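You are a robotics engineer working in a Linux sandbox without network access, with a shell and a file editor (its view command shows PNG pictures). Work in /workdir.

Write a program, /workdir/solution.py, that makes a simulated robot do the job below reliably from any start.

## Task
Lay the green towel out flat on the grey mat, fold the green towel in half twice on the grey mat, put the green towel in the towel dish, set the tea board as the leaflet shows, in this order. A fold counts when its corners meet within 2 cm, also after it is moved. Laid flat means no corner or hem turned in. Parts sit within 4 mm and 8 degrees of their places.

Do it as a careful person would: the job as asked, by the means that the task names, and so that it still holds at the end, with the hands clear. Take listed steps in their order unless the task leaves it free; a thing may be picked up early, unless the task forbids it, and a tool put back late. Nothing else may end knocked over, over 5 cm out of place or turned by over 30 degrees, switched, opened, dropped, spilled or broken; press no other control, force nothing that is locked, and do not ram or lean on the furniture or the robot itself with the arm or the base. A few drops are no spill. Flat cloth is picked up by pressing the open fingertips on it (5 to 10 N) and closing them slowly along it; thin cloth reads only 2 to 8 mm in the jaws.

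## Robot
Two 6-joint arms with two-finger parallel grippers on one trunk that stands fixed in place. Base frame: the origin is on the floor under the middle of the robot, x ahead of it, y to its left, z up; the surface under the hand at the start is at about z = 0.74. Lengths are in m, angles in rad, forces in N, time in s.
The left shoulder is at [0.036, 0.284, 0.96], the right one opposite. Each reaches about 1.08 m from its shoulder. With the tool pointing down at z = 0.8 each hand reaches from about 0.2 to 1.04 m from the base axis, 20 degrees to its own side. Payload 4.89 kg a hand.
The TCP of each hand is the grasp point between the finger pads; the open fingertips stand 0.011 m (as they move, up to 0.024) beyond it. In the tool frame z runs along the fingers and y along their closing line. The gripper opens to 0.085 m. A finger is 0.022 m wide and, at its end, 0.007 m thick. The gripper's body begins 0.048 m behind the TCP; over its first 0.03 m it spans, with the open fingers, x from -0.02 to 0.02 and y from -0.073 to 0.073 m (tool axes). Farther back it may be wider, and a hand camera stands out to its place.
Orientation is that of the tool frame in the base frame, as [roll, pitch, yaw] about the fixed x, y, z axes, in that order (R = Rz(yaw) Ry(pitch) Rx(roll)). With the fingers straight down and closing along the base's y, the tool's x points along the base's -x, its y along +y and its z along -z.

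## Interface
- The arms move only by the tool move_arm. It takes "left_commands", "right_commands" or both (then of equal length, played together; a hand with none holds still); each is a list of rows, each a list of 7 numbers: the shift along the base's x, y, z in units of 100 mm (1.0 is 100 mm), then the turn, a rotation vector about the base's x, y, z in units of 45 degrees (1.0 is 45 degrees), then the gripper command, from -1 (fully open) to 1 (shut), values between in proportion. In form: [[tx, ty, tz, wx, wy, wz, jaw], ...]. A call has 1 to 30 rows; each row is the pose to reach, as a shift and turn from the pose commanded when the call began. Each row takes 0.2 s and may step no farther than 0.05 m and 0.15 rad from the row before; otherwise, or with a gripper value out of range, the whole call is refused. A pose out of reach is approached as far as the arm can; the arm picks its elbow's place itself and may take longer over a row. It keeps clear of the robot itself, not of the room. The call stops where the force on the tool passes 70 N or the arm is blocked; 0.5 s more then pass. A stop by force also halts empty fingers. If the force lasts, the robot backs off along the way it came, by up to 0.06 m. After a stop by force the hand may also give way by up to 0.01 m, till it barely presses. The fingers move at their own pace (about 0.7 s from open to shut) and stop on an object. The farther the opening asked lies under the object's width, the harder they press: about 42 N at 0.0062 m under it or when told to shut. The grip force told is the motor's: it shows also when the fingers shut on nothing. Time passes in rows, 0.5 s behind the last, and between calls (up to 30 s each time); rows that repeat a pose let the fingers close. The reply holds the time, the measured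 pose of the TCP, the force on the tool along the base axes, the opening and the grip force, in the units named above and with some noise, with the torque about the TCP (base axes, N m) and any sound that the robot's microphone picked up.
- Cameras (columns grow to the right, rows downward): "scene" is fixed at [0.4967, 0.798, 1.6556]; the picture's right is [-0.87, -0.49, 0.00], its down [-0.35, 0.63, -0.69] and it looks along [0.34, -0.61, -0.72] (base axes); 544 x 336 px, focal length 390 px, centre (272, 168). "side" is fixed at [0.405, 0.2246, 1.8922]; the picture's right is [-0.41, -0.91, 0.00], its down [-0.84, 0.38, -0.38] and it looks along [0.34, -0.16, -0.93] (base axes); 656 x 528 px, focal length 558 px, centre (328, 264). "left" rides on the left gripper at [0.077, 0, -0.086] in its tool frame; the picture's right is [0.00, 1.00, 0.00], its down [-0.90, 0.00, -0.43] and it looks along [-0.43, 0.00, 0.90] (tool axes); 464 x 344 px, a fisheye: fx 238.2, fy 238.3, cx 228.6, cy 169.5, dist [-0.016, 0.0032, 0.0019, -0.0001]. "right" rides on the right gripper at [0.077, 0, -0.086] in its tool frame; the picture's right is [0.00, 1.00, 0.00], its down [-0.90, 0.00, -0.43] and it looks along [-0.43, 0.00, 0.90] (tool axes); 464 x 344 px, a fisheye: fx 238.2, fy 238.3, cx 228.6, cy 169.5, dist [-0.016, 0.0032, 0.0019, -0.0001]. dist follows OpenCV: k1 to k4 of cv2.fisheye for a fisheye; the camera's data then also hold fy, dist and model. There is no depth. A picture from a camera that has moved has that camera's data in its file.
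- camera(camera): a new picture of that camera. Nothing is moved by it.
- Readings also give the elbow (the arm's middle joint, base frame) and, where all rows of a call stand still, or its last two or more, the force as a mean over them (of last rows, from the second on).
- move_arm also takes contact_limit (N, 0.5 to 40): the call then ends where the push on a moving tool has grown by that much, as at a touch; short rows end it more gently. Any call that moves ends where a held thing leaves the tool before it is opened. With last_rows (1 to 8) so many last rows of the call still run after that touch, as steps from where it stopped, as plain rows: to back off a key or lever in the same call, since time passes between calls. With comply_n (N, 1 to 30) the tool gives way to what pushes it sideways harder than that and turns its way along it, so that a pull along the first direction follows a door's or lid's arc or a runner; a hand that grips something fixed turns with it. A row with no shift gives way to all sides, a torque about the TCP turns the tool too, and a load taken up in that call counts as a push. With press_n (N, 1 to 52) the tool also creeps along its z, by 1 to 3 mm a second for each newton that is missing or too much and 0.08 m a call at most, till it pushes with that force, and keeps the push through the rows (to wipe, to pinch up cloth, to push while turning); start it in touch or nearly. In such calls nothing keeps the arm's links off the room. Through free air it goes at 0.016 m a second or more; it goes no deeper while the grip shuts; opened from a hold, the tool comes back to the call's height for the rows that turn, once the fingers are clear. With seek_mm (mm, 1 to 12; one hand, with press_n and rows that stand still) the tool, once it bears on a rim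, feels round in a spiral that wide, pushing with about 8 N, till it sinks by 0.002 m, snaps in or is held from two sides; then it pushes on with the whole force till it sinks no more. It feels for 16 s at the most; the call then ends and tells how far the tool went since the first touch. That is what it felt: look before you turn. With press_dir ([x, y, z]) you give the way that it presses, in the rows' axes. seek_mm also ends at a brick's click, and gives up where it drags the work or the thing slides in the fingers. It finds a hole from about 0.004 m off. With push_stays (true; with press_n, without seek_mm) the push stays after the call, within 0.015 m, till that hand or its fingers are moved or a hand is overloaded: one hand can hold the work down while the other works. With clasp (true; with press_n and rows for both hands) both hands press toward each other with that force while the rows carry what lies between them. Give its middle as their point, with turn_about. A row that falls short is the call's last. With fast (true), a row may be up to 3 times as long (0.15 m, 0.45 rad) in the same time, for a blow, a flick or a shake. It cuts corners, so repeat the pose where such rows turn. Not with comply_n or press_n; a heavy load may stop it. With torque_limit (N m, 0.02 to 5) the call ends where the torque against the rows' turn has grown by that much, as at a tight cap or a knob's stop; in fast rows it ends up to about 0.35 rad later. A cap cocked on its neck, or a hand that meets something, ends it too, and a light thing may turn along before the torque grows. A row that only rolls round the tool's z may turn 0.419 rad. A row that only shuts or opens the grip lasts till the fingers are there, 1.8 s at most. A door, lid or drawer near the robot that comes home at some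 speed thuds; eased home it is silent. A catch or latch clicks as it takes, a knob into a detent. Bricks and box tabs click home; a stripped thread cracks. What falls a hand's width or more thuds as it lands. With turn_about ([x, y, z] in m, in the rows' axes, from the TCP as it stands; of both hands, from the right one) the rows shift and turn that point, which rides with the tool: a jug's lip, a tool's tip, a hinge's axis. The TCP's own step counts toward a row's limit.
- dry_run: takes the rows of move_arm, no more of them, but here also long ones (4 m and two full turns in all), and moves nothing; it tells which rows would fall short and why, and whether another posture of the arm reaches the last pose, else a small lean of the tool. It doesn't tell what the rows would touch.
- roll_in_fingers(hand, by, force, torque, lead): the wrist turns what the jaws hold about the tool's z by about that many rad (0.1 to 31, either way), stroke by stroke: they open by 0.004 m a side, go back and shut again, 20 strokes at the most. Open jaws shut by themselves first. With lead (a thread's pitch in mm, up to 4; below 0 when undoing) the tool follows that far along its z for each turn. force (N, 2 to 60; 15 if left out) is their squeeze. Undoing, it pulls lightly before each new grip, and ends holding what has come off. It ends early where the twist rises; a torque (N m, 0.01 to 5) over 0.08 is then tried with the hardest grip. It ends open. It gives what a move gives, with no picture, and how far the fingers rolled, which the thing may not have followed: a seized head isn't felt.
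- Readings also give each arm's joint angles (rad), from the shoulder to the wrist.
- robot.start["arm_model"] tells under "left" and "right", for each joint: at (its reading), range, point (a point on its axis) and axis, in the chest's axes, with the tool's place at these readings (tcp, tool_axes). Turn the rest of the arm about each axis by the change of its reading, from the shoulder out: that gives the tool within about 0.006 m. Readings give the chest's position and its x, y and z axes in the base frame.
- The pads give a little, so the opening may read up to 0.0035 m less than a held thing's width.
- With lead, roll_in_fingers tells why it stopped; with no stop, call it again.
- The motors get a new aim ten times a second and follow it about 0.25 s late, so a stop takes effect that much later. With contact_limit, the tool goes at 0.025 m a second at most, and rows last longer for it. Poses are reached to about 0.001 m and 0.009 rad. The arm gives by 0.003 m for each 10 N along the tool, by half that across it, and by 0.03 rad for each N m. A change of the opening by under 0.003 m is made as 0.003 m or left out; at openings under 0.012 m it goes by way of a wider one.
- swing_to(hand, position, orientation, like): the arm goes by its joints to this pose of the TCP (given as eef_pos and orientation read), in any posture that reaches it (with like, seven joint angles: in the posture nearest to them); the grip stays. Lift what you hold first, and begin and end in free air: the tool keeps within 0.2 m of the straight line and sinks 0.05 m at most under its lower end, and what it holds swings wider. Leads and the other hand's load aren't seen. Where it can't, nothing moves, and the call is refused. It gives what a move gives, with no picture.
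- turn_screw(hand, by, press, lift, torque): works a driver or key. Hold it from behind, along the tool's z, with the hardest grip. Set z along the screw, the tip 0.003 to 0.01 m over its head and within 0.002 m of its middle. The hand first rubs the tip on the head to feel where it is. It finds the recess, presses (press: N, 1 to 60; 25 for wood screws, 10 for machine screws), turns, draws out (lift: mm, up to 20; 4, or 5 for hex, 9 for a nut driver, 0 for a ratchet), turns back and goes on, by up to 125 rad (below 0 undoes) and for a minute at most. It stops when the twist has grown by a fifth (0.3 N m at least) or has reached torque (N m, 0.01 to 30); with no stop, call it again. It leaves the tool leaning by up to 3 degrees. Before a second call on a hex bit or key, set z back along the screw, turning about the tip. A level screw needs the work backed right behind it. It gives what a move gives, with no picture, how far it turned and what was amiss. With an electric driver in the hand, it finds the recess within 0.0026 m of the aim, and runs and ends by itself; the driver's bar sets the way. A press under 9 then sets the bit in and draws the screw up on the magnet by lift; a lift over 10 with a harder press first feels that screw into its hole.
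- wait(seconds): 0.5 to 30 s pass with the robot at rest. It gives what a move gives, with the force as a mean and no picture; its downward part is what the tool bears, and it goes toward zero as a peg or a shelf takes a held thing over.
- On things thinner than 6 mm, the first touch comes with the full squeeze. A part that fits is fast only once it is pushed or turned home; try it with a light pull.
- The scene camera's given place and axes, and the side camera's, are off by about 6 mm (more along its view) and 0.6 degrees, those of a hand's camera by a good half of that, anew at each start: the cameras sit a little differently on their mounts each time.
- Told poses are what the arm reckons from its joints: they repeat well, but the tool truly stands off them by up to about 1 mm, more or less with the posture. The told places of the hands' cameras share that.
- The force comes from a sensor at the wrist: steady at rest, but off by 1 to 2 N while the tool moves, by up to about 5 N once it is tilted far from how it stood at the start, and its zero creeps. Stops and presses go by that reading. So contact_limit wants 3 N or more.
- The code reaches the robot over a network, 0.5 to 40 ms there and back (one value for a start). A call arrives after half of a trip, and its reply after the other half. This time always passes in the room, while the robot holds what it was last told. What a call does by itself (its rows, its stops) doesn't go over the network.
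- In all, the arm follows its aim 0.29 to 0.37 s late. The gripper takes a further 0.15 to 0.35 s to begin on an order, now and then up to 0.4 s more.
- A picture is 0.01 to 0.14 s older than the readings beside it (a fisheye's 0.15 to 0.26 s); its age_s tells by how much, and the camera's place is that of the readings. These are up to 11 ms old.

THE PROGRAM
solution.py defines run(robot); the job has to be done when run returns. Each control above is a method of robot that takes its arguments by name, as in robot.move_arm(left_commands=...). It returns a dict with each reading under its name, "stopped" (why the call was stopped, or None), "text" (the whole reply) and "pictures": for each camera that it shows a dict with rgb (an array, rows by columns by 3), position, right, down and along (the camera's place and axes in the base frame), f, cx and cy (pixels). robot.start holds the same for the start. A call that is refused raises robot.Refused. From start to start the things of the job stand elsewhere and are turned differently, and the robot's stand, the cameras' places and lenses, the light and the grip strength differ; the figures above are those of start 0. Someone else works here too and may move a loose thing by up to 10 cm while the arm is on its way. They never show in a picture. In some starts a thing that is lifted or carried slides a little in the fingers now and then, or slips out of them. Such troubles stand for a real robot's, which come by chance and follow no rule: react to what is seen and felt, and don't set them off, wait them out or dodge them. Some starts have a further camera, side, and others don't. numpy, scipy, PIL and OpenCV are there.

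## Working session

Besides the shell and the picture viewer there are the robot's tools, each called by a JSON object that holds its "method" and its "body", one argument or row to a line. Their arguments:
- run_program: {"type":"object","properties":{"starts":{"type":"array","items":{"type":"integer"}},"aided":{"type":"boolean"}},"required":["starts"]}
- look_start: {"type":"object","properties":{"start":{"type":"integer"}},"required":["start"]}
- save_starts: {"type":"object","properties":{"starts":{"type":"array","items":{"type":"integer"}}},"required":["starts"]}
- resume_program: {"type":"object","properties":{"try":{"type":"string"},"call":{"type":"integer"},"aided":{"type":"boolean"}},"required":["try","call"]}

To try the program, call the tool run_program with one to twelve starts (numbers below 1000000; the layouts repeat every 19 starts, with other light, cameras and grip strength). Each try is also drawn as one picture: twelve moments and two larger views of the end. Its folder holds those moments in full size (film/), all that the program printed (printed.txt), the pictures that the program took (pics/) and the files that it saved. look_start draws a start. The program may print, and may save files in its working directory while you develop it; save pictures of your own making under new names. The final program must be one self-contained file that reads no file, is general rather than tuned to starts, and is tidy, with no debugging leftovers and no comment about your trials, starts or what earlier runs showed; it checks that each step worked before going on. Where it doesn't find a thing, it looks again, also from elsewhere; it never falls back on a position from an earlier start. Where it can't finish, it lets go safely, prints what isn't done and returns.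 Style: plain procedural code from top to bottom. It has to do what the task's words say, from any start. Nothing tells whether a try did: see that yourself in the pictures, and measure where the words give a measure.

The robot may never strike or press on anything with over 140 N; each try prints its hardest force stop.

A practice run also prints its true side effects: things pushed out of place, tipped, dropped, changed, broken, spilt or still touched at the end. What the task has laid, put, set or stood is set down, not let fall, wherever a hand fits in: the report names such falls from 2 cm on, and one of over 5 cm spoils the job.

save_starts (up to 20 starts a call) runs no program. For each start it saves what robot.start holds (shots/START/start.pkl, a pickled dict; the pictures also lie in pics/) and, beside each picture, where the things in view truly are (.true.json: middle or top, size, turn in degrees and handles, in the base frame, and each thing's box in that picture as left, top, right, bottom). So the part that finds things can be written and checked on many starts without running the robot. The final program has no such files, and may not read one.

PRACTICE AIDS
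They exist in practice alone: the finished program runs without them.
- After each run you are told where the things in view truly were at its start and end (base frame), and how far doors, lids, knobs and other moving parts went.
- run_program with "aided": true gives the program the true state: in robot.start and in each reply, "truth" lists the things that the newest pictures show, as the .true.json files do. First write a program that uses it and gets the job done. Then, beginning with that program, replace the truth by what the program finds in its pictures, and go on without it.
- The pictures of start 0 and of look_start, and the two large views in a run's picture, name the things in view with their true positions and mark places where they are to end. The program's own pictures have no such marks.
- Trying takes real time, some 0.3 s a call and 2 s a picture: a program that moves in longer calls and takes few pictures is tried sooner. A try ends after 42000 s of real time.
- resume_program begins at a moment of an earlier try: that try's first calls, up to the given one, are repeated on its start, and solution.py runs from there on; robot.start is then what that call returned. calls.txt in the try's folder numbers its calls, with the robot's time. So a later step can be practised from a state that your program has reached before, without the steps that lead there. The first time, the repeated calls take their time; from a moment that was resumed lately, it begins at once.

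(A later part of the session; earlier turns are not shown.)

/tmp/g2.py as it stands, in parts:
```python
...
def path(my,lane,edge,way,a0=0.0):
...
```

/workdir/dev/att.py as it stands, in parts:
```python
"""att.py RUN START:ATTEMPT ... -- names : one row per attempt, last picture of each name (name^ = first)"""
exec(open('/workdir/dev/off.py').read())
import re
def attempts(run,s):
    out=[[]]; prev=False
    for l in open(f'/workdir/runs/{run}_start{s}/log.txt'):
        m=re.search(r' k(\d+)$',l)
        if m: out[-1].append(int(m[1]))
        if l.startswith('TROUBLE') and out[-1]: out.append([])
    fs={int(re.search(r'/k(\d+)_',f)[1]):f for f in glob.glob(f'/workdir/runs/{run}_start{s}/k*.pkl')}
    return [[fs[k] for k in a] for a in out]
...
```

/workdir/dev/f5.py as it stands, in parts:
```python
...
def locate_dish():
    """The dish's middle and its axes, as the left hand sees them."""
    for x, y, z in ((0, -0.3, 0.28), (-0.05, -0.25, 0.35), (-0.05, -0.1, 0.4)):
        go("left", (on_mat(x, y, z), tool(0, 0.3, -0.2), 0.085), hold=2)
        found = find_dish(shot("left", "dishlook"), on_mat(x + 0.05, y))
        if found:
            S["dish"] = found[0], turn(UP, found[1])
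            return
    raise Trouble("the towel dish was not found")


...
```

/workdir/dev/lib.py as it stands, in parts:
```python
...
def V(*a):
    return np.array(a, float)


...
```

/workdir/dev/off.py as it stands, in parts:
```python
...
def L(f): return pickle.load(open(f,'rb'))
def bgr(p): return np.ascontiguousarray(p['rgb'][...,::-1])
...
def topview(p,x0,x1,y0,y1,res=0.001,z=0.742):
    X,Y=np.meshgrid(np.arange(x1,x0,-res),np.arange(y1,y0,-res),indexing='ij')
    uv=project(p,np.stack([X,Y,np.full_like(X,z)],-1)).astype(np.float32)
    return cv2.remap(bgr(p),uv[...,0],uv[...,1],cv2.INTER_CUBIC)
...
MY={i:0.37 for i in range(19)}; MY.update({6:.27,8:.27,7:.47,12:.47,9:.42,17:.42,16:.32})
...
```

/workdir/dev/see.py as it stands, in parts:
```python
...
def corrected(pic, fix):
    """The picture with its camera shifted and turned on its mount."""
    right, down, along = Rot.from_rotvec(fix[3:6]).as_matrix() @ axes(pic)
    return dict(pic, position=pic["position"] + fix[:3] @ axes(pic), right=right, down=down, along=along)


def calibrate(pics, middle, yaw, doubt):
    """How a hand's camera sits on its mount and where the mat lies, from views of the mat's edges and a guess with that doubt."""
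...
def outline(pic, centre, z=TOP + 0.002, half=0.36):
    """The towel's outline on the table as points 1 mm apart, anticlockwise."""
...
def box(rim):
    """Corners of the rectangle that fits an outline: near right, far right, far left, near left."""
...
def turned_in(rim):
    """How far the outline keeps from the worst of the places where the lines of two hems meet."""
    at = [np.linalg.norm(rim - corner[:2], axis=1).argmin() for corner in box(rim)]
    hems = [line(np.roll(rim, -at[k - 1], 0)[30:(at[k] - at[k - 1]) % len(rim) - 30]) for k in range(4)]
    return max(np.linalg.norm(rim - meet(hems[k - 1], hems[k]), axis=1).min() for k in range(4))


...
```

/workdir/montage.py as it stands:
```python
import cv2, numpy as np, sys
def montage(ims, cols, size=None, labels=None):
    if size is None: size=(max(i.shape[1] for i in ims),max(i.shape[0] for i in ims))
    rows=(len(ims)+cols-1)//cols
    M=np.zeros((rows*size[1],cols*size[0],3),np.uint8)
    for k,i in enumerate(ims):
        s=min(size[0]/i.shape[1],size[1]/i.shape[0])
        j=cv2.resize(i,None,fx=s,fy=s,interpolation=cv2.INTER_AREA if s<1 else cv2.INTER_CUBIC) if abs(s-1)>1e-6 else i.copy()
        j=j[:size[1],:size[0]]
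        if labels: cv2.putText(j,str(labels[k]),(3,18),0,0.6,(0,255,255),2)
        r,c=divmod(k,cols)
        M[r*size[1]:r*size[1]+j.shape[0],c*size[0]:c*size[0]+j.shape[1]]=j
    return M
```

{"method": "run_program", "body": {
  "starts": [133,134,135,136,137,138,139,140,141,142,143,144]
}}

```text
start 133: the program ran to its end; ended at 4998 s after 2456 calls; force stops 0; side effects: none; picture: runs/080_start133/film.png
truly, at the start (base frame, m): green towel middle [0.973, -0.197, 0.758], its own corners [[0.983, -0.15, 0.741], [1.053, -0.249, 0.766], [0.984, -0.303, 0.741], [0.864, -0.089, 0.741]], 32% lying open; grey mat top [0.81, 0.37, 0.741], turned -90.0 degrees; towel dish top [0.885, 0.027, 0.744], turned -90.0 degrees; tea board middle [0.643, 0.024, 0.75], turned 92.0 degrees; clay teapot middle [0.761, -0.162, 0.766], turned -94.0 degrees; tea strainer middle [0.716, -0.289, 0.759], turned -172.0 degrees; teapot lid middle [0.779, -0.257, 0.756], turned -94.0 degrees; tasting cup middle [0.653, -0.111, 0.757], turned 87.0 degrees; tasting cup middle [0.642, -0.185, 0.757], turned -84.0 degrees; tasting cup middle [0.64, -0.26, 0.757], turned -64.0 degrees; leaflet middle [0.57, -0.447, 0.873], turned 0.0 degrees; brown sugar jar middle [0.605, -0.605, 0.807], turned 0.0 degrees
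truly, at the end (base frame, m): green towel middle [0.776, 0.334, 0.743], its own corners [[0.621, 0.175, 0.742], [0.932, 0.187, 0.742], [0.93, 0.493, 0.742], [0.613, 0.478, 0.742]], 99% lying open; grey mat top [0.81, 0.37, 0.741], turned -90.0 degrees; towel dish top [0.883, 0.02, 0.744], turned -92.0 degrees; tea board middle [0.643, 0.024, 0.75], turned 92.0 degrees; clay teapot middle [0.761, -0.162, 0.766], turned -94.0 degrees; tea strainer middle [0.716, -0.289, 0.759], turned -172.0 degrees; teapot lid middle [0.779, -0.257, 0.756], turned -94.0 degrees; tasting cup middle [0.653, -0.111, 0.757], turned 87.0 degrees; tasting cup middle [0.642, -0.185, 0.757], turned -84.0 degrees; tasting cup middle [0.64, -0.26, 0.757], turned -64.0 degrees; towel dish middle [0.883, 0.02, 0.75], turned -92.0 degrees; leaflet middle [0.57, -0.447, 0.873], turned 0.0 degrees
put_towel_away, attempt 1: the loose corners of the folded towel were not seen to meet
put_towel_away, attempt 2: the loose corners of the folded towel were not seen to meet
put_towel_away, attempt 3: the loose corners of the folded towel were not seen to meet
put_towel_away, attempt 4: the towel does not lie flat on the mat
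put_towel_away, attempt 5: the loose corners of the folded towel were not seen to meet
put_towel_away, attempt 6: the loose corners of the folded towel were not seen to meet
put_towel_away, attempt 7: the corners of the folded towel do not meet
put_towel_away, attempt 8: only one layer of the folded towel was pinched
put_towel_away, attempt 9: the loose corners of the folded towel were not seen to meet
put_towel_away, attempt 10: the towel does not lie flat on the mat
put_towel_away, attempt 11: a corner of the towel is turned in
put_towel_away, attempt 12: the towel does not lie flat on the mat
put_towel_away, attempt 13: the loose corners of the folded towel were not seen to meet
put_towel_away, attempt 14: the towel did not come down spread out
put_towel_away, attempt 15: a corner of the towel is turned in
put_towel_away, attempt 16: a corner of the towel is turned in
Stopped: put_towel_away failed 16 times
Not done: laying out, folding and putting away the towel; setting the tea board

start 134: the program ran to its end; ended at 678 s after 335 calls; force stops 0; side effects: none; picture: runs/080_start134/film.png
truly, at the start (base frame, m): green towel middle [0.935, -0.209, 0.76], its own corners [[0.973, -0.142, 0.741], [1.008, -0.274, 0.741], [0.902, -0.201, 0.791], [0.902, -0.085, 0.741]], 28% lying open; grey mat top [0.81, 0.37, 0.741], turned -90.0 degrees; towel dish top [0.885, 0.027, 0.744], turned -90.0 degrees; tea board middle [0.672, 0.113, 0.751], turned 94.0 degrees; clay teapot middle [0.734, -0.101, 0.766], turned -88.0 degrees; tea strainer middle [0.711, -0.262, 0.759], turned -79.0 degrees; teapot lid middle [0.781, -0.259, 0.756], turned -95.0 degrees; tasting cup middle [0.64, -0.066, 0.757], turned 58.0 degrees; tasting cup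 middle [0.653, -0.192, 0.757], turned -93.0 degrees; tasting cup middle [0.624, -0.267, 0.757], turned 140.0 degrees; leaflet middle [0.57, -0.447, 0.873], turned 0.0 degrees; brown sugar jar middle [0.605, -0.605, 0.807], turned 0.0 degrees; pump collar middle [0.495, -0.63, 0.755], turned 0.0 degrees
truly, at the end (base frame, m): green towel middle [0.892, 0.036, 0.749], its own corners [[0.834, 0.118, 0.758], [0.833, 0.123, 0.761], [0.834, 0.121, 0.755], [0.839, 0.123, 0.754]], 25% lying open; grey mat top [0.81, 0.37, 0.741], turned -90.0 degrees; towel dish top [0.885, 0.025, 0.744], turned -91.0 degrees; tea board middle [0.672, 0.113, 0.751], turned 94.0 degrees; clay teapot middle [0.634, 0.111, 0.783], turned 93.0 degrees; tea strainer middle [0.634, 0.11, 0.798], turned -76.0 degrees; teapot lid middle [0.633, 0.11, 0.827], turned -95.0 degrees; tasting cup middle [0.709, 0.177, 0.774], turned 57.0 degrees; tasting cup middle [0.714, 0.115, 0.774], turned -176.0 degrees; tasting cup middle [0.717, 0.055, 0.773], turned 138.0 degrees; towel dish middle [0.885, 0.025, 0.75], turned -91.0 degrees; leaflet middle [1.151, -0.079, 0.873], turned -85.0 degrees
set_part, attempt 1: the teapot does not sit in its place
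The towel lies folded in its dish and the tea board is set.

start 135: the program ran to its end; ended at 1184 s after 640 calls; force stops 0; side effects: tea cloth on the floor; picture: runs/080_start135/film.png
truly, at the start (base frame, m): green towel middle [0.919, -0.218, 0.76], its own corners [[0.963, -0.148, 0.741], [0.989, -0.276, 0.741], [0.889, -0.207, 0.781], [0.885, -0.114, 0.741]], 26% lying open; grey mat top [0.81, 0.37, 0.741], turned -90.0 degrees; towel dish top [0.885, 0.027, 0.744], turned -90.0 degrees; tea board middle [0.671, 0.03, 0.75], turned -100.0 degrees; clay teapot middle [0.712, -0.158, 0.766], turned -95.0 degrees; tea strainer middle [0.71, -0.261, 0.759], turned -91.0 degrees; teapot lid middle [0.784, -0.267, 0.756], turned -69.0 degrees; tasting cup middle [0.636, -0.12, 0.757], turned -82.0 degrees; tasting cup middle [0.63, -0.193, 0.757], turned 175.0 degrees; tasting cup middle [0.616, -0.28, 0.757], turned -101.0 degrees; leaflet middle [0.57, -0.447, 0.873], turned 0.0 degrees; towel dish middle [0.885, 0.027, 0.75], turned -90.0 degrees
truly, at the end (base frame, m): green towel middle [0.479, 0.037, 0.012], its own corners [[0.44, -0.109, 0.01], [0.418, 0.128, 0.007], [0.622, 0.034, 0.007], [0.342, -0.018, 0.003]], 35% lying open; grey mat top [0.81, 0.37, 0.741], turned -90.0 degrees; towel dish top [0.885, 0.027, 0.744], turned -90.0 degrees; tea board middle [0.671, 0.03, 0.75], turned -100.0 degrees; clay teapot middle [0.712, -0.158, 0.766], turned -95.0 degrees; tea strainer middle [0.71, -0.261, 0.759], turned -91.0 degrees; teapot lid middle [0.784, -0.267, 0.756], turned -69.0 degrees; tasting cup middle [0.636, -0.12, 0.757], turned -82.0 degrees; tasting cup middle [0.63, -0.193, 0.757], turned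 175.0 degrees; tasting cup middle [0.616, -0.28, 0.757], turned -101.0 degrees; towel dish middle [0.885, 0.027, 0.75], turned -90.0 degrees; leaflet middle [0.57, -0.447, 0.873], turned 0.0 degrees
put_towel_away, attempt 1: the corners of the folded towel do not meet
put_towel_away, attempt 2: the towel does not lie flat on the mat
put_towel_away, attempt 3: the loose corners of the folded towel were not seen to meet
put_towel_away, attempt 4: the towel fell
put_towel_away, attempt 5: the green towel was not found or could not be picked up
put_towel_away, attempt 6: the green towel was not found or could not be picked up
put_towel_away, attempt 7: the green towel was not found or could not be picked up
put_towel_away, attempt 8: the green towel was not found or could not be picked up
put_towel_away, attempt 9: the green towel was not found or could not be picked up
put_towel_away, attempt 10: the green towel was not found or could not be picked up
put_towel_away, attempt 11: the green towel was not found or could not be picked up
put_towel_away, attempt 12: the green towel was not found or could not be picked up
put_towel_away, attempt 13: the green towel was not found or could not be picked up
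put_towel_away, attempt 14: the green towel was not found or could not be picked up
put_towel_away, attempt 15: the green towel was not found or could not be picked up
put_towel_away, attempt 16: the green towel was not found or could not be picked up
Stopped: put_towel_away failed 16 times
Not done: laying out, folding and putting away the towel; setting the tea board

start 136: the program ran to its end; ended at 3121 s after 1571 calls; force stops 0; side effects: none; picture: runs/080_start136/film.png
truly, at the start (base frame, m): green towel middle [0.945, -0.203, 0.764], its own corners [[0.981, -0.145, 0.762], [1.006, -0.266, 0.741], [0.917, -0.206, 0.796], [0.934, -0.113, 0.741]], 25% lying open; grey mat top [0.81, 0.37, 0.741], turned -90.0 degrees; towel dish top [0.885, 0.027, 0.744], turned -90.0 degrees; tea board middle [0.668, 0.039, 0.75], turned -86.0 degrees; clay teapot middle [0.71, -0.15, 0.766], turned -102.0 degrees; tea strainer middle [0.72, -0.275, 0.759], turned 125.0 degrees; teapot lid middle [0.804, -0.28, 0.756], turned -96.0 degrees; tasting cup middle [0.625, -0.101, 0.757], turned -92.0 degrees; tasting cup middle [0.619, -0.171, 0.757], turned -87.0 degrees; tasting cup middle [0.635, -0.269, 0.757], turned -79.0 degrees; leaflet middle [0.57, -0.447, 0.873], turned 0.0 degrees; brown sugar jar middle [0.605, -0.605, 0.807], turned 0.0 degrees
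truly, at the end (base frame, m): green towel middle [0.703, 0.244, 0.765], its own corners [[0.685, 0.258, 0.746], [0.669, 0.244, 0.742], [0.78, 0.265, 0.742], [0.762, 0.31, 0.742]], 15% lying open; grey mat top [0.81, 0.37, 0.741], turned -90.0 degrees; towel dish top [0.885, 0.027, 0.744], turned -90.0 degrees; tea board middle [0.668, 0.039, 0.75], turned -86.0 degrees; clay teapot middle [0.71, -0.15, 0.766], turned -102.0 degrees; tea strainer middle [0.72, -0.275, 0.759], turned 125.0 degrees; teapot lid middle [0.804, -0.28, 0.756], turned -96.0 degrees; tasting cup middle [0.625, -0.101, 0.757], turned -92.0 degrees; tasting cup middle [0.619, -0.171, 0.757], turned -87.0 degrees; tasting cup middle [0.635, -0.269, 0.757], turned -79.0 degrees; towel dish middle [0.885, 0.027, 0.75], turned -90.0 degrees; leaflet middle [0.57, -0.447, 0.873], turned 0.0 degrees
put_towel_away, attempt 1: the loose corners of the folded towel were not seen to meet
put_towel_away, attempt 2: a corner of the towel is turned in
put_towel_away, attempt 3: a corner of the towel is turned in
put_towel_away, attempt 4: no corner of the hanging towel could be caught
put_towel_away, attempt 5: a corner of the towel is turned in
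put_towel_away, attempt 6: no corner of the hanging towel could be caught
put_towel_away, attempt 7: a corner of the towel is turned in
put_towel_away, attempt 8: a corner of the towel is turned in
put_towel_away, attempt 9: a corner of the towel is turned in
put_towel_away, attempt 10: no corner of the hanging towel could be caught
put_towel_away, attempt 11: no corner of the hanging towel could be caught
put_towel_away, attempt 12: no corner of the hanging towel could be caught
put_towel_away, attempt 13: no corner of the hanging towel could be caught
put_towel_away, attempt 14: a corner of the towel is turned in
put_towel_away, attempt 15: no corner of the hanging towel could be caught
put_towel_away, attempt 16: no corner of the hanging towel could be caught
Stopped: put_towel_away failed 16 times
Not done: laying out, folding and putting away the towel; setting the tea board

start 137: the program ran to its end; ended at 5082 s after 2494 calls; force stops 0; side effects: none; picture: runs/080_start137/film.png
truly, at the start (base frame, m): green towel middle [0.939, -0.208, 0.761], its own corners [[0.978, -0.146, 0.741], [1.016, -0.274, 0.741], [0.872, -0.194, 0.767], [0.874, -0.117, 0.741]], 26% lying open; grey mat top [0.81, 0.37, 0.741], turned -90.0 degrees; towel dish top [0.885, 0.027, 0.744], turned -90.0 degrees; tea board middle [0.676, 0.118, 0.751], turned -179.0 degrees; clay teapot middle [0.705, -0.164, 0.766], turned -89.0 degrees; tea strainer middle [0.696, -0.267, 0.759], turned -53.0 degrees; teapot lid middle [0.778, -0.276, 0.756], turned -174.0 degrees; tasting cup middle [0.666, -0.066, 0.757], turned -114.0 degrees; tasting cup middle [0.618, -0.192, 0.757], turned -73.0 degrees; tasting cup middle [0.617, -0.295, 0.757], turned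 -126.0 degrees; leaflet middle [0.57, -0.447, 0.873], turned 0.0 degrees; brown sugar jar middle [0.605, -0.605, 0.807], turned 0.0 degrees
truly, at the end (base frame, m): green towel middle [0.783, 0.355, 0.743], its own corners [[0.931, 0.519, 0.742], [0.923, 0.215, 0.751], [0.628, 0.202, 0.743], [0.619, 0.49, 0.742]], 96% lying open; grey mat top [0.81, 0.37, 0.741], turned -90.0 degrees; towel dish top [0.884, 0.022, 0.744], turned -91.0 degrees; tea board middle [0.676, 0.118, 0.751], turned -179.0 degrees; clay teapot middle [0.705, -0.164, 0.766], turned -89.0 degrees; tea strainer middle [0.696, -0.267, 0.759], turned -53.0 degrees; teapot lid middle [0.778, -0.276, 0.756], turned -174.0 degrees; tasting cup middle [0.666, -0.066, 0.757], turned -114.0 degrees; tasting cup middle [0.618, -0.192, 0.757], turned -73.0 degrees; tasting cup middle [0.617, -0.295, 0.757], turned -126.0 degrees; towel dish middle [0.884, 0.022, 0.75], turned -91.0 degrees; leaflet middle [0.57, -0.447, 0.873], turned 0.0 degrees
put_towel_away, attempt 1: a corner of the towel is turned in
put_towel_away, attempt 2: a corner of the towel is turned in
put_towel_away, attempt 3: a corner of the towel is turned in
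put_towel_away, attempt 4: a corner of the towel is turned in
put_towel_away, attempt 5: the towel did not come down spread out
put_towel_away, attempt 6: the loose corners of the folded towel were not seen to meet
put_towel_away, attempt 7: the loose corners of the folded towel were not seen to meet
put_towel_away, attempt 8: the loose corners of the folded towel were not seen to meet
put_towel_away, attempt 9: the corners of the folded towel do not meet
put_towel_away, attempt 10: the towel does not lie flat on the mat
put_towel_away, attempt 11: the loose corners of the folded towel were not seen to meet
put_towel_away, attempt 12: the towel does not lie flat on the mat
put_towel_away, attempt 13: a corner of the towel is turned in
put_towel_away, attempt 14: a corner of the towel is turned in
put_towel_away, attempt 15: the towel does not lie inside the dish
put_towel_away, attempt 16: a corner of the towel is turned in
Stopped: put_towel_away failed 16 times
Not done: laying out, folding and putting away the towel; setting the tea board

start 138: the program ran to its end; ended at 1121 s after 532 calls; force stops 0; side effects: none; picture: runs/080_start138/film.png
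truly, at the start (base frame, m): green towel middle [0.935, -0.214, 0.759], its own corners [[0.974, -0.144, 0.741], [0.998, -0.277, 0.741], [0.902, -0.191, 0.776], [0.895, -0.11, 0.741]], 26% lying open; grey mat top [0.81, 0.37, 0.741], turned -90.0 degrees; towel dish top [0.885, 0.027, 0.744], turned -90.0 degrees; tea board middle [0.676, 0.032, 0.75], turned -82.0 degrees; clay teapot middle [0.726, -0.143, 0.766], turned 94.0 degrees; tea strainer middle [0.732, -0.299, 0.759], turned 3.0 degrees; teapot lid middle [0.779, -0.237, 0.756], turned -95.0 degrees; tasting cup middle [0.651, -0.119, 0.757], turned -86.0 degrees; tasting cup middle [0.622, -0.186, 0.757], turned -79.0 degrees; tasting cup middle [0.649, -0.269, 0.757], turned -10.0 degrees; leaflet middle [0.57, -0.446, 0.873], turned 0.0 degrees; brown sugar jar middle [0.605, -0.605, 0.807], turned 0.0 degrees
truly, at the end (base frame, m): green towel middle [0.885, 0.03, 0.749], its own corners [[0.818, 0.117, 0.749], [0.827, 0.115, 0.745], [0.825, 0.11, 0.757], [0.817, 0.111, 0.75]], 26% lying open; grey mat top [0.81, 0.37, 0.741], turned -90.0 degrees; towel dish top [0.885, 0.025, 0.744], turned -90.0 degrees; tea board middle [0.676, 0.032, 0.75], turned -82.0 degrees; clay teapot middle [0.712, 0.034, 0.782], turned -82.0 degrees; tea strainer middle [0.712, 0.036, 0.797], turned 2.0 degrees; teapot lid middle [0.712, 0.036, 0.826], turned -95.0 degrees; tasting cup middle [0.626, 0.087, 0.773], turned -86.0 degrees; tasting cup middle [0.634, 0.025, 0.773], turned -34.0 degrees; tasting cup middle [0.643, -0.036, 0.773], turned 11.0 degrees; towel dish middle [0.885, 0.025, 0.75], turned -90.0 degrees; leaflet middle [1.17, -0.025, 0.873], turned -88.0 degrees
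put_towel_away, attempt 1: the loose corners of the folded towel were not seen to meet
put_towel_away, attempt 2: no corner of the hanging towel could be caught
The towel lies folded in its dish and the tea board is set.

start 139: the program ran to its end; ended at 692 s after 329 calls; force stops 0; side effects: none; picture: runs/080_start139/film.png
truly, at the start (base frame, m): green towel middle [0.919, -0.318, 0.76], its own corners [[0.963, -0.247, 0.741], [0.989, -0.376, 0.741], [0.889, -0.307, 0.781], [0.885, -0.214, 0.741]], 26% lying open; grey mat top [0.81, 0.27, 0.741], turned -90.0 degrees; towel dish top [0.885, -0.073, 0.744], turned -90.0 degrees; tea board middle [0.666, -0.048, 0.75], turned -106.0 degrees; clay teapot middle [0.742, -0.265, 0.766], turned -26.0 degrees; tea strainer middle [0.716, -0.382, 0.759], turned -162.0 degrees; teapot lid middle [0.785, -0.356, 0.756], turned -94.0 degrees; tasting cup middle [0.634, -0.205, 0.757], turned -9.0 degrees; tasting cup middle [0.625, -0.331, 0.757], turned -89.0 degrees; tasting cup middle [0.627, -0.394, 0.757], turned -4.0 degrees; leaflet middle [0.57, -0.546, 0.873], turned 0.0 degrees; brown sugar jar middle [0.605, -0.705, 0.807], turned 0.0 degrees; pump collar middle [0.495, -0.73, 0.755], turned 0.0 degrees
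truly, at the end (base frame, m): green towel middle [0.887, -0.068, 0.748], its own corners [[0.836, 0.024, 0.746], [0.832, 0.018, 0.757], [0.829, 0.02, 0.748], [0.828, 0.023, 0.745]], 26% lying open; grey mat top [0.81, 0.27, 0.741], turned -90.0 degrees; towel dish top [0.885, -0.073, 0.744], turned -90.0 degrees; tea board middle [0.666, -0.048, 0.75], turned -106.0 degrees; clay teapot middle [0.699, -0.058, 0.782], turned -106.0 degrees; tea strainer middle [0.699, -0.055, 0.797], turned -167.0 degrees; teapot lid middle [0.699, -0.056, 0.826], turned -94.0 degrees; tasting cup middle [0.641, 0.025, 0.773], turned -9.0 degrees; tasting cup middle [0.626, -0.036, 0.773], turned -89.0 degrees; tasting cup middle [0.608, -0.096, 0.773], turned -3.0 degrees; towel dish middle [0.885, -0.073, 0.75], turned -90.0 degrees; leaflet middle [1.158, -0.094, 0.873], turned -103.0 degrees
The towel lies folded in its dish and the tea board is set.

start 140: the program ran to its end; ended at 1167 s after 569 calls; force stops 0; side effects: none; picture: runs/080_start140/film.png
truly, at the start (base frame, m): green towel middle [0.939, -0.115, 0.761], its own corners [[0.97, -0.043, 0.741], [1.022, -0.169, 0.741], [0.902, -0.136, 0.789], [0.889, -0.007, 0.741]], 31% lying open; grey mat top [0.81, 0.47, 0.741], turned -90.0 degrees; towel dish top [0.885, 0.127, 0.744], turned -90.0 degrees; tea board middle [0.656, 0.155, 0.75], turned -98.0 degrees; clay teapot middle [0.738, -0.051, 0.766], turned -70.0 degrees; tea strainer middle [0.709, -0.165, 0.759], turned -95.0 degrees; teapot lid middle [0.771, -0.174, 0.756], turned -93.0 degrees; tasting cup middle [0.645, 0.01, 0.757], turned -102.0 degrees; tasting cup middle [0.617, -0.105, 0.757], turned 25.0 degrees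; tasting cup middle [0.64, -0.188, 0.757], turned 108.0 degrees; leaflet middle [0.57, -0.347, 0.873], turned 0.0 degrees; brown sugar jar middle [0.605, -0.505, 0.807], turned 0.0 degrees; pump collar middle [0.495, -0.53, 0.755], turned 0.0 degrees; towel dish middle [0.885, 0.127, 0.75], turned -90.0 degrees
truly, at the end (base frame, m): green towel middle [0.894, 0.124, 0.751], its own corners [[0.828, 0.21, 0.754], [0.829, 0.212, 0.746], [0.831, 0.213, 0.746], [0.834, 0.198, 0.745]], 25% lying open; grey mat top [0.81, 0.47, 0.741], turned -90.0 degrees; towel dish top [0.885, 0.125, 0.744], turned -90.0 degrees; tea board middle [0.656, 0.155, 0.75], turned -98.0 degrees; clay teapot middle [0.693, 0.15, 0.782], turned -98.0 degrees; tea strainer middle [0.695, 0.151, 0.797], turned -75.0 degrees; teapot lid middle [0.696, 0.151, 0.826], turned -78.0 degrees; tasting cup middle [0.623, 0.222, 0.773], turned -102.0 degrees; tasting cup middle [0.614, 0.161, 0.773], turned 24.0 degrees; tasting cup middle [0.608, 0.098, 0.773], turned 124.0 degrees; towel dish middle [0.885, 0.125, 0.75], turned -90.0 degrees
put_towel_away, attempt 1: the towel did not come down spread out
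put_towel_away, attempt 2: only one layer of the folded towel was pinched
set_part, attempt 1: the strainer has been moved
The towel lies folded in its dish and the tea board is set.

start 141: the program ran to its end; ended at 1268 s after 645 calls; force stops 0; side effects: tea cloth on the floor; picture: runs/080_start141/film.png
truly, at the start (base frame, m): green towel middle [0.936, -0.315, 0.76], its own corners [[0.974, -0.25, 0.741], [1.013, -0.382, 0.741], [0.925, -0.318, 0.785], [0.909, -0.203, 0.742]], 25% lying open; grey mat top [0.81, 0.27, 0.741], turned -90.0 degrees; towel dish top [0.885, -0.073, 0.744], turned -90.0 degrees; tea board middle [0.652, -0.04, 0.75], turned 97.0 degrees; clay teapot middle [0.702, -0.227, 0.766], turned -98.0 degrees; tea strainer middle [0.684, -0.373, 0.759], turned -75.0 degrees; teapot lid middle [0.79, -0.361, 0.756], turned -102.0 degrees; tasting cup middle [0.613, -0.197, 0.757], turned 180.0 degrees; tasting cup middle [0.611, -0.284, 0.757], turned 61.0 degrees; tasting cup middle [0.617, -0.378, 0.757], turned -81.0 degrees; leaflet middle [0.57, -0.546, 0.873], turned 0.0 degrees; red staff t-shirt middle [0.786, 0.594, 0.786], its own corners (two of the hem, then the upper outer ends) [[0.829, 0.692, 0.742], [0.811, 0.66, 0.741], [0.747, 0.69, 0.77], [0.761, 0.69, 0.744]], the middle of its top edge [0.764, 0.535, 0.818], 12% lying open
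truly, at the end (base frame, m): green towel middle [0.483, -0.08, 0.013], its own corners [[0.408, -0.107, 0.005], [0.357, -0.056, 0.011], [0.584, -0.028, 0.001], [0.569, -0.15, 0.016]], 28% lying open; grey mat top [0.81, 0.27, 0.741], turned -90.0 degrees; towel dish top [0.885, -0.073, 0.744], turned -90.0 degrees; tea board middle [0.652, -0.04, 0.75], turned 97.0 degrees; clay teapot middle [0.702, -0.227, 0.766], turned -98.0 degrees; tea strainer middle [0.684, -0.373, 0.759], turned -75.0 degrees; teapot lid middle [0.79, -0.361, 0.756], turned -102.0 degrees; tasting cup middle [0.613, -0.197, 0.757], turned 180.0 degrees; tasting cup middle [0.611, -0.284, 0.757], turned 61.0 degrees; tasting cup middle [0.617, -0.378, 0.757], turned -81.0 degrees; towel dish middle [0.885, -0.073, 0.75], turned -90.0 degrees; leaflet middle [0.57, -0.546, 0.873], turned 0.0 degrees
put_towel_away, attempt 1: only one layer of the folded towel was pinched
put_towel_away, attempt 2: the towel did not come down spread out
put_towel_away, attempt 3: no corner of the hanging towel could be caught
put_towel_away, attempt 4: only one layer of the folded towel was pinched
put_towel_away, attempt 5: the towel fell
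put_towel_away, attempt 6: the green towel was not found or could not be picked up
put_towel_away, attempt 7: the green towel was not found or could not be picked up
put_towel_away, attempt 8: the green towel was not found or could not be picked up
put_towel_away, attempt 9: the green towel was not found or could not be picked up
put_towel_away, attempt 10: the green towel was not found or could not be picked up
put_towel_away, attempt 11: the green towel was not found or could not be picked up
put_towel_away, attempt 12: the green towel was not found or could not be picked up
put_towel_away, attempt 13: the green towel was not found or could not be picked up
put_towel_away, attempt 14: the green towel was not found or could not be picked up
put_towel_away, attempt 15: the green towel was not found or could not be picked up
put_towel_away, attempt 16: the green towel was not found or could not be picked up
Stopped: put_towel_away failed 16 times
Not done: laying out, folding and putting away the towel; setting the tea board

start 142: the program ran to its end; ended at 646 s after 309 calls; force stops 0; side effects: none; picture: runs/080_start142/film.png
truly, at the start (base frame, m): green towel middle [0.942, -0.167, 0.76], its own corners [[0.982, -0.095, 0.741], [1.015, -0.229, 0.741], [0.896, -0.156, 0.774], [0.918, -0.053, 0.741]], 31% lying open; grey mat top [0.81, 0.42, 0.741], turned -90.0 degrees; towel dish top [0.885, 0.077, 0.744], turned -90.0 degrees; tea board middle [0.673, 0.078, 0.75], turned -86.0 degrees; clay teapot middle [0.71, -0.089, 0.766], turned -94.0 degrees; tea strainer middle [0.78, -0.117, 0.759], turned -93.0 degrees; teapot lid middle [0.772, -0.206, 0.756], turned -91.0 degrees; tasting cup middle [0.613, -0.057, 0.757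], turned -89.0 degrees; tasting cup middle [0.621, -0.156, 0.757], turned -79.0 degrees; tasting cup middle [0.632, -0.249, 0.757], turned -26.0 degrees; leaflet middle [0.57, -0.397, 0.873], turned 0.0 degrees; brown sugar jar middle [0.605, -0.555, 0.807], turned 0.0 degrees
truly, at the end (base frame, m): green towel middle [0.888, 0.073, 0.751], its own corners [[0.82, 0.151, 0.754], [0.816, 0.151, 0.749], [0.819, 0.158, 0.747], [0.823, 0.149, 0.745]], 26% lying open; grey mat top [0.81, 0.42, 0.741], turned -90.0 degrees; towel dish top [0.885, 0.075, 0.744], turned -91.0 degrees; tea board middle [0.673, 0.078, 0.75], turned -86.0 degrees; clay teapot middle [0.709, 0.078, 0.782], turned -86.0 degrees; tea strainer middle [0.707, 0.079, 0.797], turned -91.0 degrees; teapot lid middle [0.707, 0.079, 0.826], turned -91.0 degrees; tasting cup middle [0.627, 0.136, 0.773], turned -89.0 degrees; tasting cup middle [0.631, 0.075, 0.773], turned -79.0 degrees; tasting cup middle [0.636, 0.012, 0.773], turned -11.0 degrees; towel dish middle [0.885, 0.075, 0.75], turned -91.0 degrees; leaflet middle [1.17, -0.008, 0.873], turned -83.0 degrees
The towel lies folded in its dish and the tea board is set.

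start 143: the program ran to its end; ended at 4388 s after 2171 calls; force stops 0; side effects: none; picture: runs/080_start143/film.png
truly, at the start (base frame, m): green towel middle [0.951, -0.22, 0.761], its own corners [[0.994, -0.16, 0.757], [1.011, -0.279, 0.741], [0.875, -0.205, 0.746], [0.92, -0.127, 0.741]], 22% lying open; grey mat top [0.81, 0.37, 0.741], turned -90.0 degrees; towel dish top [0.885, 0.027, 0.744], turned -90.0 degrees; tea board middle [0.676, 0.023, 0.75], turned -94.0 degrees; clay teapot middle [0.729, -0.165, 0.766], turned -84.0 degrees; tea strainer middle [0.711, -0.275, 0.759], turned -11.0 degrees; teapot lid middle [0.777, -0.262, 0.756], turned 84.0 degrees; tasting cup middle [0.642, -0.123, 0.757], turned -104.0 degrees; tasting cup middle [0.603, -0.197, 0.757], turned 97.0 degrees; tasting cup middle [0.634, -0.263, 0.757], turned -91.0 degrees; leaflet middle [0.57, -0.447, 0.873], turned 0.0 degrees; brown sugar jar middle [0.605, -0.605, 0.807], turned 0.0 degrees; towel dish middle [0.885, 0.027, 0.75], turned -90.0 degrees
truly, at the end (base frame, m): green towel middle [0.781, 0.331, 0.743], its own corners [[0.637, 0.162, 0.744], [0.626, 0.456, 0.753], [0.928, 0.501, 0.751], [0.908, 0.195, 0.743]], 95% lying open; grey mat top [0.81, 0.37, 0.741], turned -90.0 degrees; towel dish top [0.884, 0.022, 0.744], turned -91.0 degrees; tea board middle [0.676, 0.023, 0.75], turned -94.0 degrees; clay teapot middle [0.729, -0.165, 0.766], turned -84.0 degrees; tea strainer middle [0.711, -0.275, 0.759], turned -11.0 degrees; teapot lid middle [0.777, -0.262, 0.756], turned 84.0 degrees; tasting cup middle [0.642, -0.123, 0.757], turned -104.0 degrees; tasting cup middle [0.603, -0.197, 0.757], turned 97.0 degrees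; tasting cup middle [0.634, -0.263, 0.757], turned -91.0 degrees; towel dish middle [0.884, 0.022, 0.75], turned -91.0 degrees; leaflet middle [0.57, -0.447, 0.873], turned 0.0 degrees
put_towel_away, attempt 1: the loose corners of the folded towel were not seen to meet
put_towel_away, attempt 2: the loose corners of the folded towel were not seen to meet
put_towel_away, attempt 3: the corners of the folded towel do not meet
put_towel_away, attempt 4: the towel does not lie flat on the mat
put_towel_away, attempt 5: a corner of the towel is turned in
put_towel_away, attempt 6: a corner of the towel is turned in
put_towel_away, attempt 7: no corner of the hanging towel could be caught
put_towel_away, attempt 8: a corner of the towel is turned in
put_towel_away, attempt 9: the towel did not come down spread out
put_towel_away, attempt 10: a corner of the towel is turned in
put_towel_away, attempt 11: a corner of the towel is turned in
put_towel_away, attempt 12: a corner of the towel is turned in
put_towel_away, attempt 13: a corner of the towel is turned in
put_towel_away, attempt 14: a corner of the towel is turned in
put_towel_away, attempt 15: a corner of the towel is turned in
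put_towel_away, attempt 16: a corner of the towel is turned in
Stopped: put_towel_away failed 16 times
Not done: laying out, folding and putting away the towel; setting the tea board

start 144: the program ran to its end; ended at 3980 s after 1925 calls; force stops 0; side effects: none; picture: runs/080_start144/film.png
truly, at the start (base frame, m): green towel middle [0.939, -0.206, 0.759], its own corners [[0.977, -0.138, 0.741], [1.004, -0.266, 0.741], [0.918, -0.182, 0.778], [0.899, -0.108, 0.741]], 24% lying open; grey mat top [0.81, 0.37, 0.741], turned -90.0 degrees; towel dish top [0.885, 0.027, 0.744], turned -90.0 degrees; tea board middle [0.679, 0.022, 0.75], turned -91.0 degrees; clay teapot middle [0.704, -0.154, 0.766], turned 91.0 degrees; tea strainer middle [0.732, -0.251, 0.759], turned 156.0 degrees; teapot lid middle [0.808, -0.271, 0.756], turned -81.0 degrees; tasting cup middle [0.618, -0.108, 0.757], turned -95.0 degrees; tasting cup middle [0.605, -0.182, 0.757], turned 79.0 degrees; tasting cup middle [0.62, -0.256, 0.757], turned 82.0 degrees; leaflet middle [0.57, -0.446, 0.873], turned 0.0 degrees; brown sugar jar middle [0.605, -0.605, 0.807], turned 0.0 degrees; pump collar middle [0.495, -0.63, 0.755], turned 0.0 degrees
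truly, at the end (base frame, m): green towel middle [0.767, 0.273, 0.764], its own corners [[0.737, 0.309, 0.747], [0.819, 0.292, 0.742], [0.738, 0.247, 0.765], [0.683, 0.244, 0.746]], 17% lying open; grey mat top [0.81, 0.37, 0.741], turned -90.0 degrees; towel dish top [0.885, 0.025, 0.744], turned -91.0 degrees; tea board middle [0.679, 0.022, 0.75], turned -91.0 degrees; clay teapot middle [0.704, -0.154, 0.766], turned 91.0 degrees; tea strainer middle [0.732, -0.251, 0.759], turned 156.0 degrees; teapot lid middle [0.808, -0.271, 0.756], turned -81.0 degrees; tasting cup middle [0.618, -0.108, 0.757], turned -95.0 degrees; tasting cup middle [0.605, -0.182, 0.757], turned 79.0 degrees; tasting cup middle [0.62, -0.256, 0.757], turned 82.0 degrees; towel dish middle [0.885, 0.025, 0.75], turned -91.0 degrees; leaflet middle [0.57, -0.446, 0.873], turned 0.0 degrees
put_towel_away, attempt 1: the folded towel could not be pinched
put_towel_away, attempt 2: the towel does not lie flat on the mat
put_towel_away, attempt 3: a corner of the towel is turned in
put_towel_away, attempt 4: the towel does not lie flat on the mat
put_towel_away, attempt 5: a corner of the towel is turned in
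put_towel_away, attempt 6: only one layer of the folded towel was pinched
put_towel_away, attempt 7: a corner of the towel is turned in
put_towel_away, attempt 8: both free corners were pinched at once
put_towel_away, attempt 9: the loose corners of the folded towel were not seen to meet
put_towel_away, attempt 10: a corner of the towel is turned in
put_towel_away, attempt 11: the towel did not come down spread out
put_towel_away, attempt 12: a corner of the towel is turned in
put_towel_away, attempt 13: the towel does not lie flat on the mat
put_towel_away, attempt 14: the towel does not lie flat on the mat
put_towel_away, attempt 15: no corner of the hanging towel could be caught
put_towel_away, attempt 16: the towel did not come down spread out
Stopped: put_towel_away failed 16 times
Not done: laying out, folding and putting away the towel; setting the tea board
```

```bash
cd /workdir; ls runs/080_start133; ls runs/080_start133/pics | head -8; ls runs/080_start133/pics | wc -l; cat runs/080_start133/pics/$(ls runs/080_start133/pics | grep left.json | sed -n 3p); cat dev/state.py | head -30
```

```text
calls.txt
film
film.png
pics
printed.txt
solution.py
000_left.json
000_left.png
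000_right.json
000_right.png
000_scene.json
000_scene.png
000_side.json
000_side.png
964
{"position": [0.759, 0.4994, 1.0462], "right": [0.9973, 0.073, -0.0042], "down": [0.0676, -0.8983, 0.4342], "along": [0.0279, -0.4333, -0.9008], "f": 238.2, "cx": 228.6, "cy": 169.5, "fy": 238.3, "dist": [-0.016, 0.0032, 0.0019, -0.0001], "model": "fisheye", "age_s": 0.16}"""state.py RUN STARTS... : prints code that restores the calibration of these tries"""
import sys, pickle, glob, re, numpy as np
run=sys.argv[1]; out={}
for s in sys.argv[2:]:
    d=f'/workdir/runs/{run}_start{s}'; st={}
    for h in ('left','right'):
        p=pickle.load(open(sorted(glob.glob(d+f'/k*_{h}_*.pkl'))[-1],'rb')); st[h]=p['fix'].round(5).tolist(); st['mat']=p['mat'].round(4).tolist()
    m=re.search(r'^board \[\s*(\S+)\s+(\S+).*\] (\S+) (\S+)',open(d+'/log.txt').read(),re.M)
    y,a=float(m[2]),float(m[3]); st['edge']=round(float(max(st['mat'][1]-.195,y+abs(np.sin(a))*.088+abs(np.cos(a))*.069+.03)),3)
    st['sig']=[t for f in sorted(glob.glob(d+'/k*.pkl')) for t in (pickle.load(open(f,'rb'))['truth'] or []) if t['name']=='tea board'][0]; st['sig']=st['sig'].get('centre') or st['sig'].get('middle')
    out[int(s)]=st
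print('_STATE =',out)
print('''def restore():
    t = truth("tea board", S["robot"].camera(camera="scene"))[0]; n = min(_STATE, key=lambda k: np.linalg.norm(V(*_STATE[k]["sig"]) - (t.get("centre") or t.get("middle")))); log("start", n); S["n"] = n
    st = _STATE[n]; S["front"] = st["mat"][0] - 0.243; S["side"] = st["mat"][1] - 0.68; S["lane"] = max(min(st["mat"][1] - 0.03, 0.4), st["edge"] - 0.008 + TOWEL / 2); S["mat"] = V(*st["mat"]); S["edge"] = st["edge"]; S["fix"] = {h: V(*st[h]) for h in HANDS}
''')
```

```bash
cd /workdir && cat > dev/un.py <<'E'
"""Loads an unaided try's pictures, calibrates, names them and splits them into attempts."""
exec(open('/workdir/dev/off.py').read())
import re, os
log=lambda *a:None
def raw(f):
    p=json.load(open(f[:-4]+'.json')); p['rgb']=cv2.imread(f)[...,::-1].copy(); p['position']=np.array(p['position']); return p
def load(run,s):
    d=f'/workdir/runs/{run}_start{s}'; my=MY[s%19]
    fs=sorted(glob.glob(d+'/pics/*.png'),key=lambda f:int(os.path.basename(f).split('_')[0])); fs=[f for f in fs if '/000_' not in f]
    if not os.path.exists(d+'/fix.pk'):
        P=[raw(f) for f in fs[:8]]; l,m,y=calibrate(P[:5],V(.81,my,0),0.0,.05); pickle.dump({'left':l,'right':calibrate(P[5:],m,y,.002)[0]},open(d+'/fix.pk','wb'))
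    fix=L(d+'/fix.pk'); A=[]; prev=''
    for f in fs[8:]:
        j=json.load(open(f[:-4]+'.json')); x,y,z=j['position']; al=j['along']; h='left' if 'left' in f else 'right'
        if abs(al[2])<0.8 and z>1.0: n='hang'
        elif h=='left' and abs(x-.614)<.012 and abs(z-1.169)<.006: n='survey'
        elif h=='left' and z<.92 and prev in('survey','low','dishlook','dish'): n='low'
        elif h=='left' and prev=='survey' and abs(y-my+.28)<.03: n='dishlook'
        elif h=='left' and prev=='low' and y<my-.2: n='dish'
        else: n='heap'
        if n=='heap' and prev!='heap': A.append([])
        A[-1].append((n,f,fix[h])); prev=n
    return A
def get(e): return corrected(raw(e[1]),e[2])
def tile(e,my,W=190):
    p=get(e); n=e[0]
    if n=='survey': im=topview(p,.54,1.0,my-.26,my+.2,.0012)
    elif n=='dish': im=topview(p,.745,1.025,my-.483,my-.203,.0009,.752)
    else: im=bgr(p)[:,60:404]
    return cv2.resize(np.clip(255*(im/255.)**.7,0,255).astype(np.uint8),(W,W),interpolation=cv2.INTER_AREA)
def grid(ims,n,name='a'):
    while len(ims)%n: ims.append(ims[0]*0)
    cv2.imwrite(f'/workdir/v/{name}.png',np.vstack([np.hstack(ims[i:i+n]) for i in range(0,len(ims),n)]))
def label(im,t,at=(3,12)): cv2.putText(im,t,at,0,.42,(0,255,255),1); return im
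E
cat > /tmp/u1.py <<'E'
exec(open('/workdir/dev/un.py').read())
ims=[]
for s in map(int,sys.argv[2:]):
    my=MY[s%19]
    for k,a in enumerate(load(sys.argv[1],s)):
        best=None
        for e in a:
            if e[0]=='survey':
                rim=outline(get(e),V(.81,my,0))
                if rim is not None and rim[:,0].max()>.91 and cv2.contourArea(rim.astype(np.float32))>.065: best=e,rim
        if best:
            e,rim=best; c=box(rim); bl=max(np.linalg.norm(rim-q[:2],axis=1).min() for q in c)
            try: ti=turned_in(rim)
            except Exception: ti=0
            ims.append(label(label(tile(e,my,195),f'{s}:{k+1}'),'%s b%.0f t%.0f'%((np.linalg.norm(c[[1,3]]-c[0],axis=1)*1000).round().astype(int),bl*1000,ti*1000),(25,100)))
grid(ims,8)
E
rm -f v/a.png; python3 /tmp/u1.py 080 133 136 137 143 144
```

```text
Traceback (most recent call last):
  File "/tmp/u1.py", line 5, in <module>
    for k,a in enumerate(load(sys.argv[1],s)):
                         ~~~~^^^^^^^^^^^^^^^
  File "<string>", line 22, in load
IndexError: list index out of range
```

View /workdir/v/a.png

```text
The path /workdir/v/a.png does not exist. Please provide a valid path.
```

```bash
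cd /workdir && python3 - <<'E'
import glob,json,os
fs=sorted(glob.glob('runs/080_start142/pics/*.json'),key=lambda f:int(os.path.basename(f).split('_')[0]))
for f in fs[4:52]:
    j=json.load(open(f))
    if 'position' in j: print(os.path.basename(f)[:-5],[round(x,2) for x in j['position']],round(j['along'][2],2),end=' | ')
E
```

```text
003_left [0.63, 0.35, 1.17] -0.84 | 006_left [0.77, 0.55, 1.05] -0.9 | 008_left [0.61, 0.52, 1.05] -0.9 | 011_left [0.61, 0.33, 1.05] -0.9 | 013_left [0.77, 0.3, 1.05] -0.9 | 017_right [0.57, 0.2, 1.14] -0.73 | 020_right [0.7, 0.2, 1.04] -0.88 | 023_right [0.65, 0.27, 1.04] -0.88 | 025_right [0.71, -0.07, 1.16] -0.77 | 028_right [0.77, 0.01, 0.98] -0.7 | 039_left [0.57, 0.41, 1.1] 0.08 | 042_left [0.5, 0.29, 1.1] 0.08 | 044_left [0.5, 0.16, 1.1] 0.07 | 055_right [0.43, 0.25, 1.1] 0.07 | 058_right [0.47, 0.13, 1.1] 0.08 | 060_right [0.57, 0.04, 1.1] 0.07 | 071_left [0.62, 0.42, 1.17] -0.85 | 088_left [0.62, 0.42, 1.17] -0.85 | 094_left [0.62, 0.42, 1.17] -0.86 | 101_left [0.62, 0.42, 1.16] -0.85 | 108_left [0.62, 0.42, 1.16] -0.85 | 115_left [0.62, 0.42, 1.16] -0.86 | 123_left [0.62, 0.42, 1.17] -0.85 | 131_left [0.62, 0.42, 1.17] -0.86 | 139_left [0.62, 0.42, 1.17] -0.85 | 158_left [0.62, 0.42, 1.17] -0.86 | 161_left [0.85, 0.45, 0.82] -0.63 | 169_left [0.84, 0.45, 0.82] -0.63 | 171_left [0.62, 0.42, 1.17] -0.85 | 173_left [0.75, 0.39, 0.9] -1.0 | 199_left [0.71, 0.13, 1.08] -0.73 | 201_left [0.62, 0.42, 1.17] -0.86 | 204_left [0.6, 0.42, 0.86] -0.73 | 220_left [0.74, 0.12, 0.99] -0.7 | 223_left [0.79, 0.19, 0.85] -0.73 | 227_right [0.68, -0.05, 1.11] -0.92 | 229_right [0.71, -0.09, 1.03] -0.97 | 231_right [0.71, -0.09, 1.03] -0.97 | 233_right [0.68, -0.05, 1.11] -0.92 | 235_right [0.71, -0.09, 1.03] -0.97 | 238_right [0.71, 0.08, 0.99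] -0.97 | 240_right [0.71, -0.09, 1.03] -0.97 | 242_right [0.73, -0.16, 0.92] -0.9 | 254_right [0.71, 0.08, 1.04] -0.97 | 256_right [0.68, -0.05, 1.11] -0.92 | 258_right [0.71, 0.08, 1.04] -0.97 | 260_right [0.78, -0.12, 1.01] -0.97 | 262_right [0.84, -0.14, 0.91] -0.94 | 
```

```bash
cd /workdir && python3 - <<'E'
s=open('dev/un.py').read()
i=s.index("        if abs(al[2])<0.8"); j=s.index("        if n=='heap' and")
s=s[:i]+'''        if abs(al[2])<0.3: n='hang'
        elif h=='left' and abs(x-.617)<.012 and abs(al[2]+.855)<.015: n='survey'
        elif h=='left' and z<.83: n='margin'
        elif h=='left' and al[2]<-.99: n='hem'
        elif h=='left' and z<.87: n='cornerdish' if prev in('dish','cornerdish') else 'cornermat'
        elif h=='left' and prev=='hem' and abs(z-1.08)<.02: n='dishlook'
        elif h=='left' and prev=='cornermat' and z<1.02: n='dish'
        else: n='heap'
'''+s[j:]
open('dev/un.py','w').write(s)
E
rm -f v/a.png; python3 /tmp/u1.py 080 133 136 137 143 144
```

```text
(no output)
```

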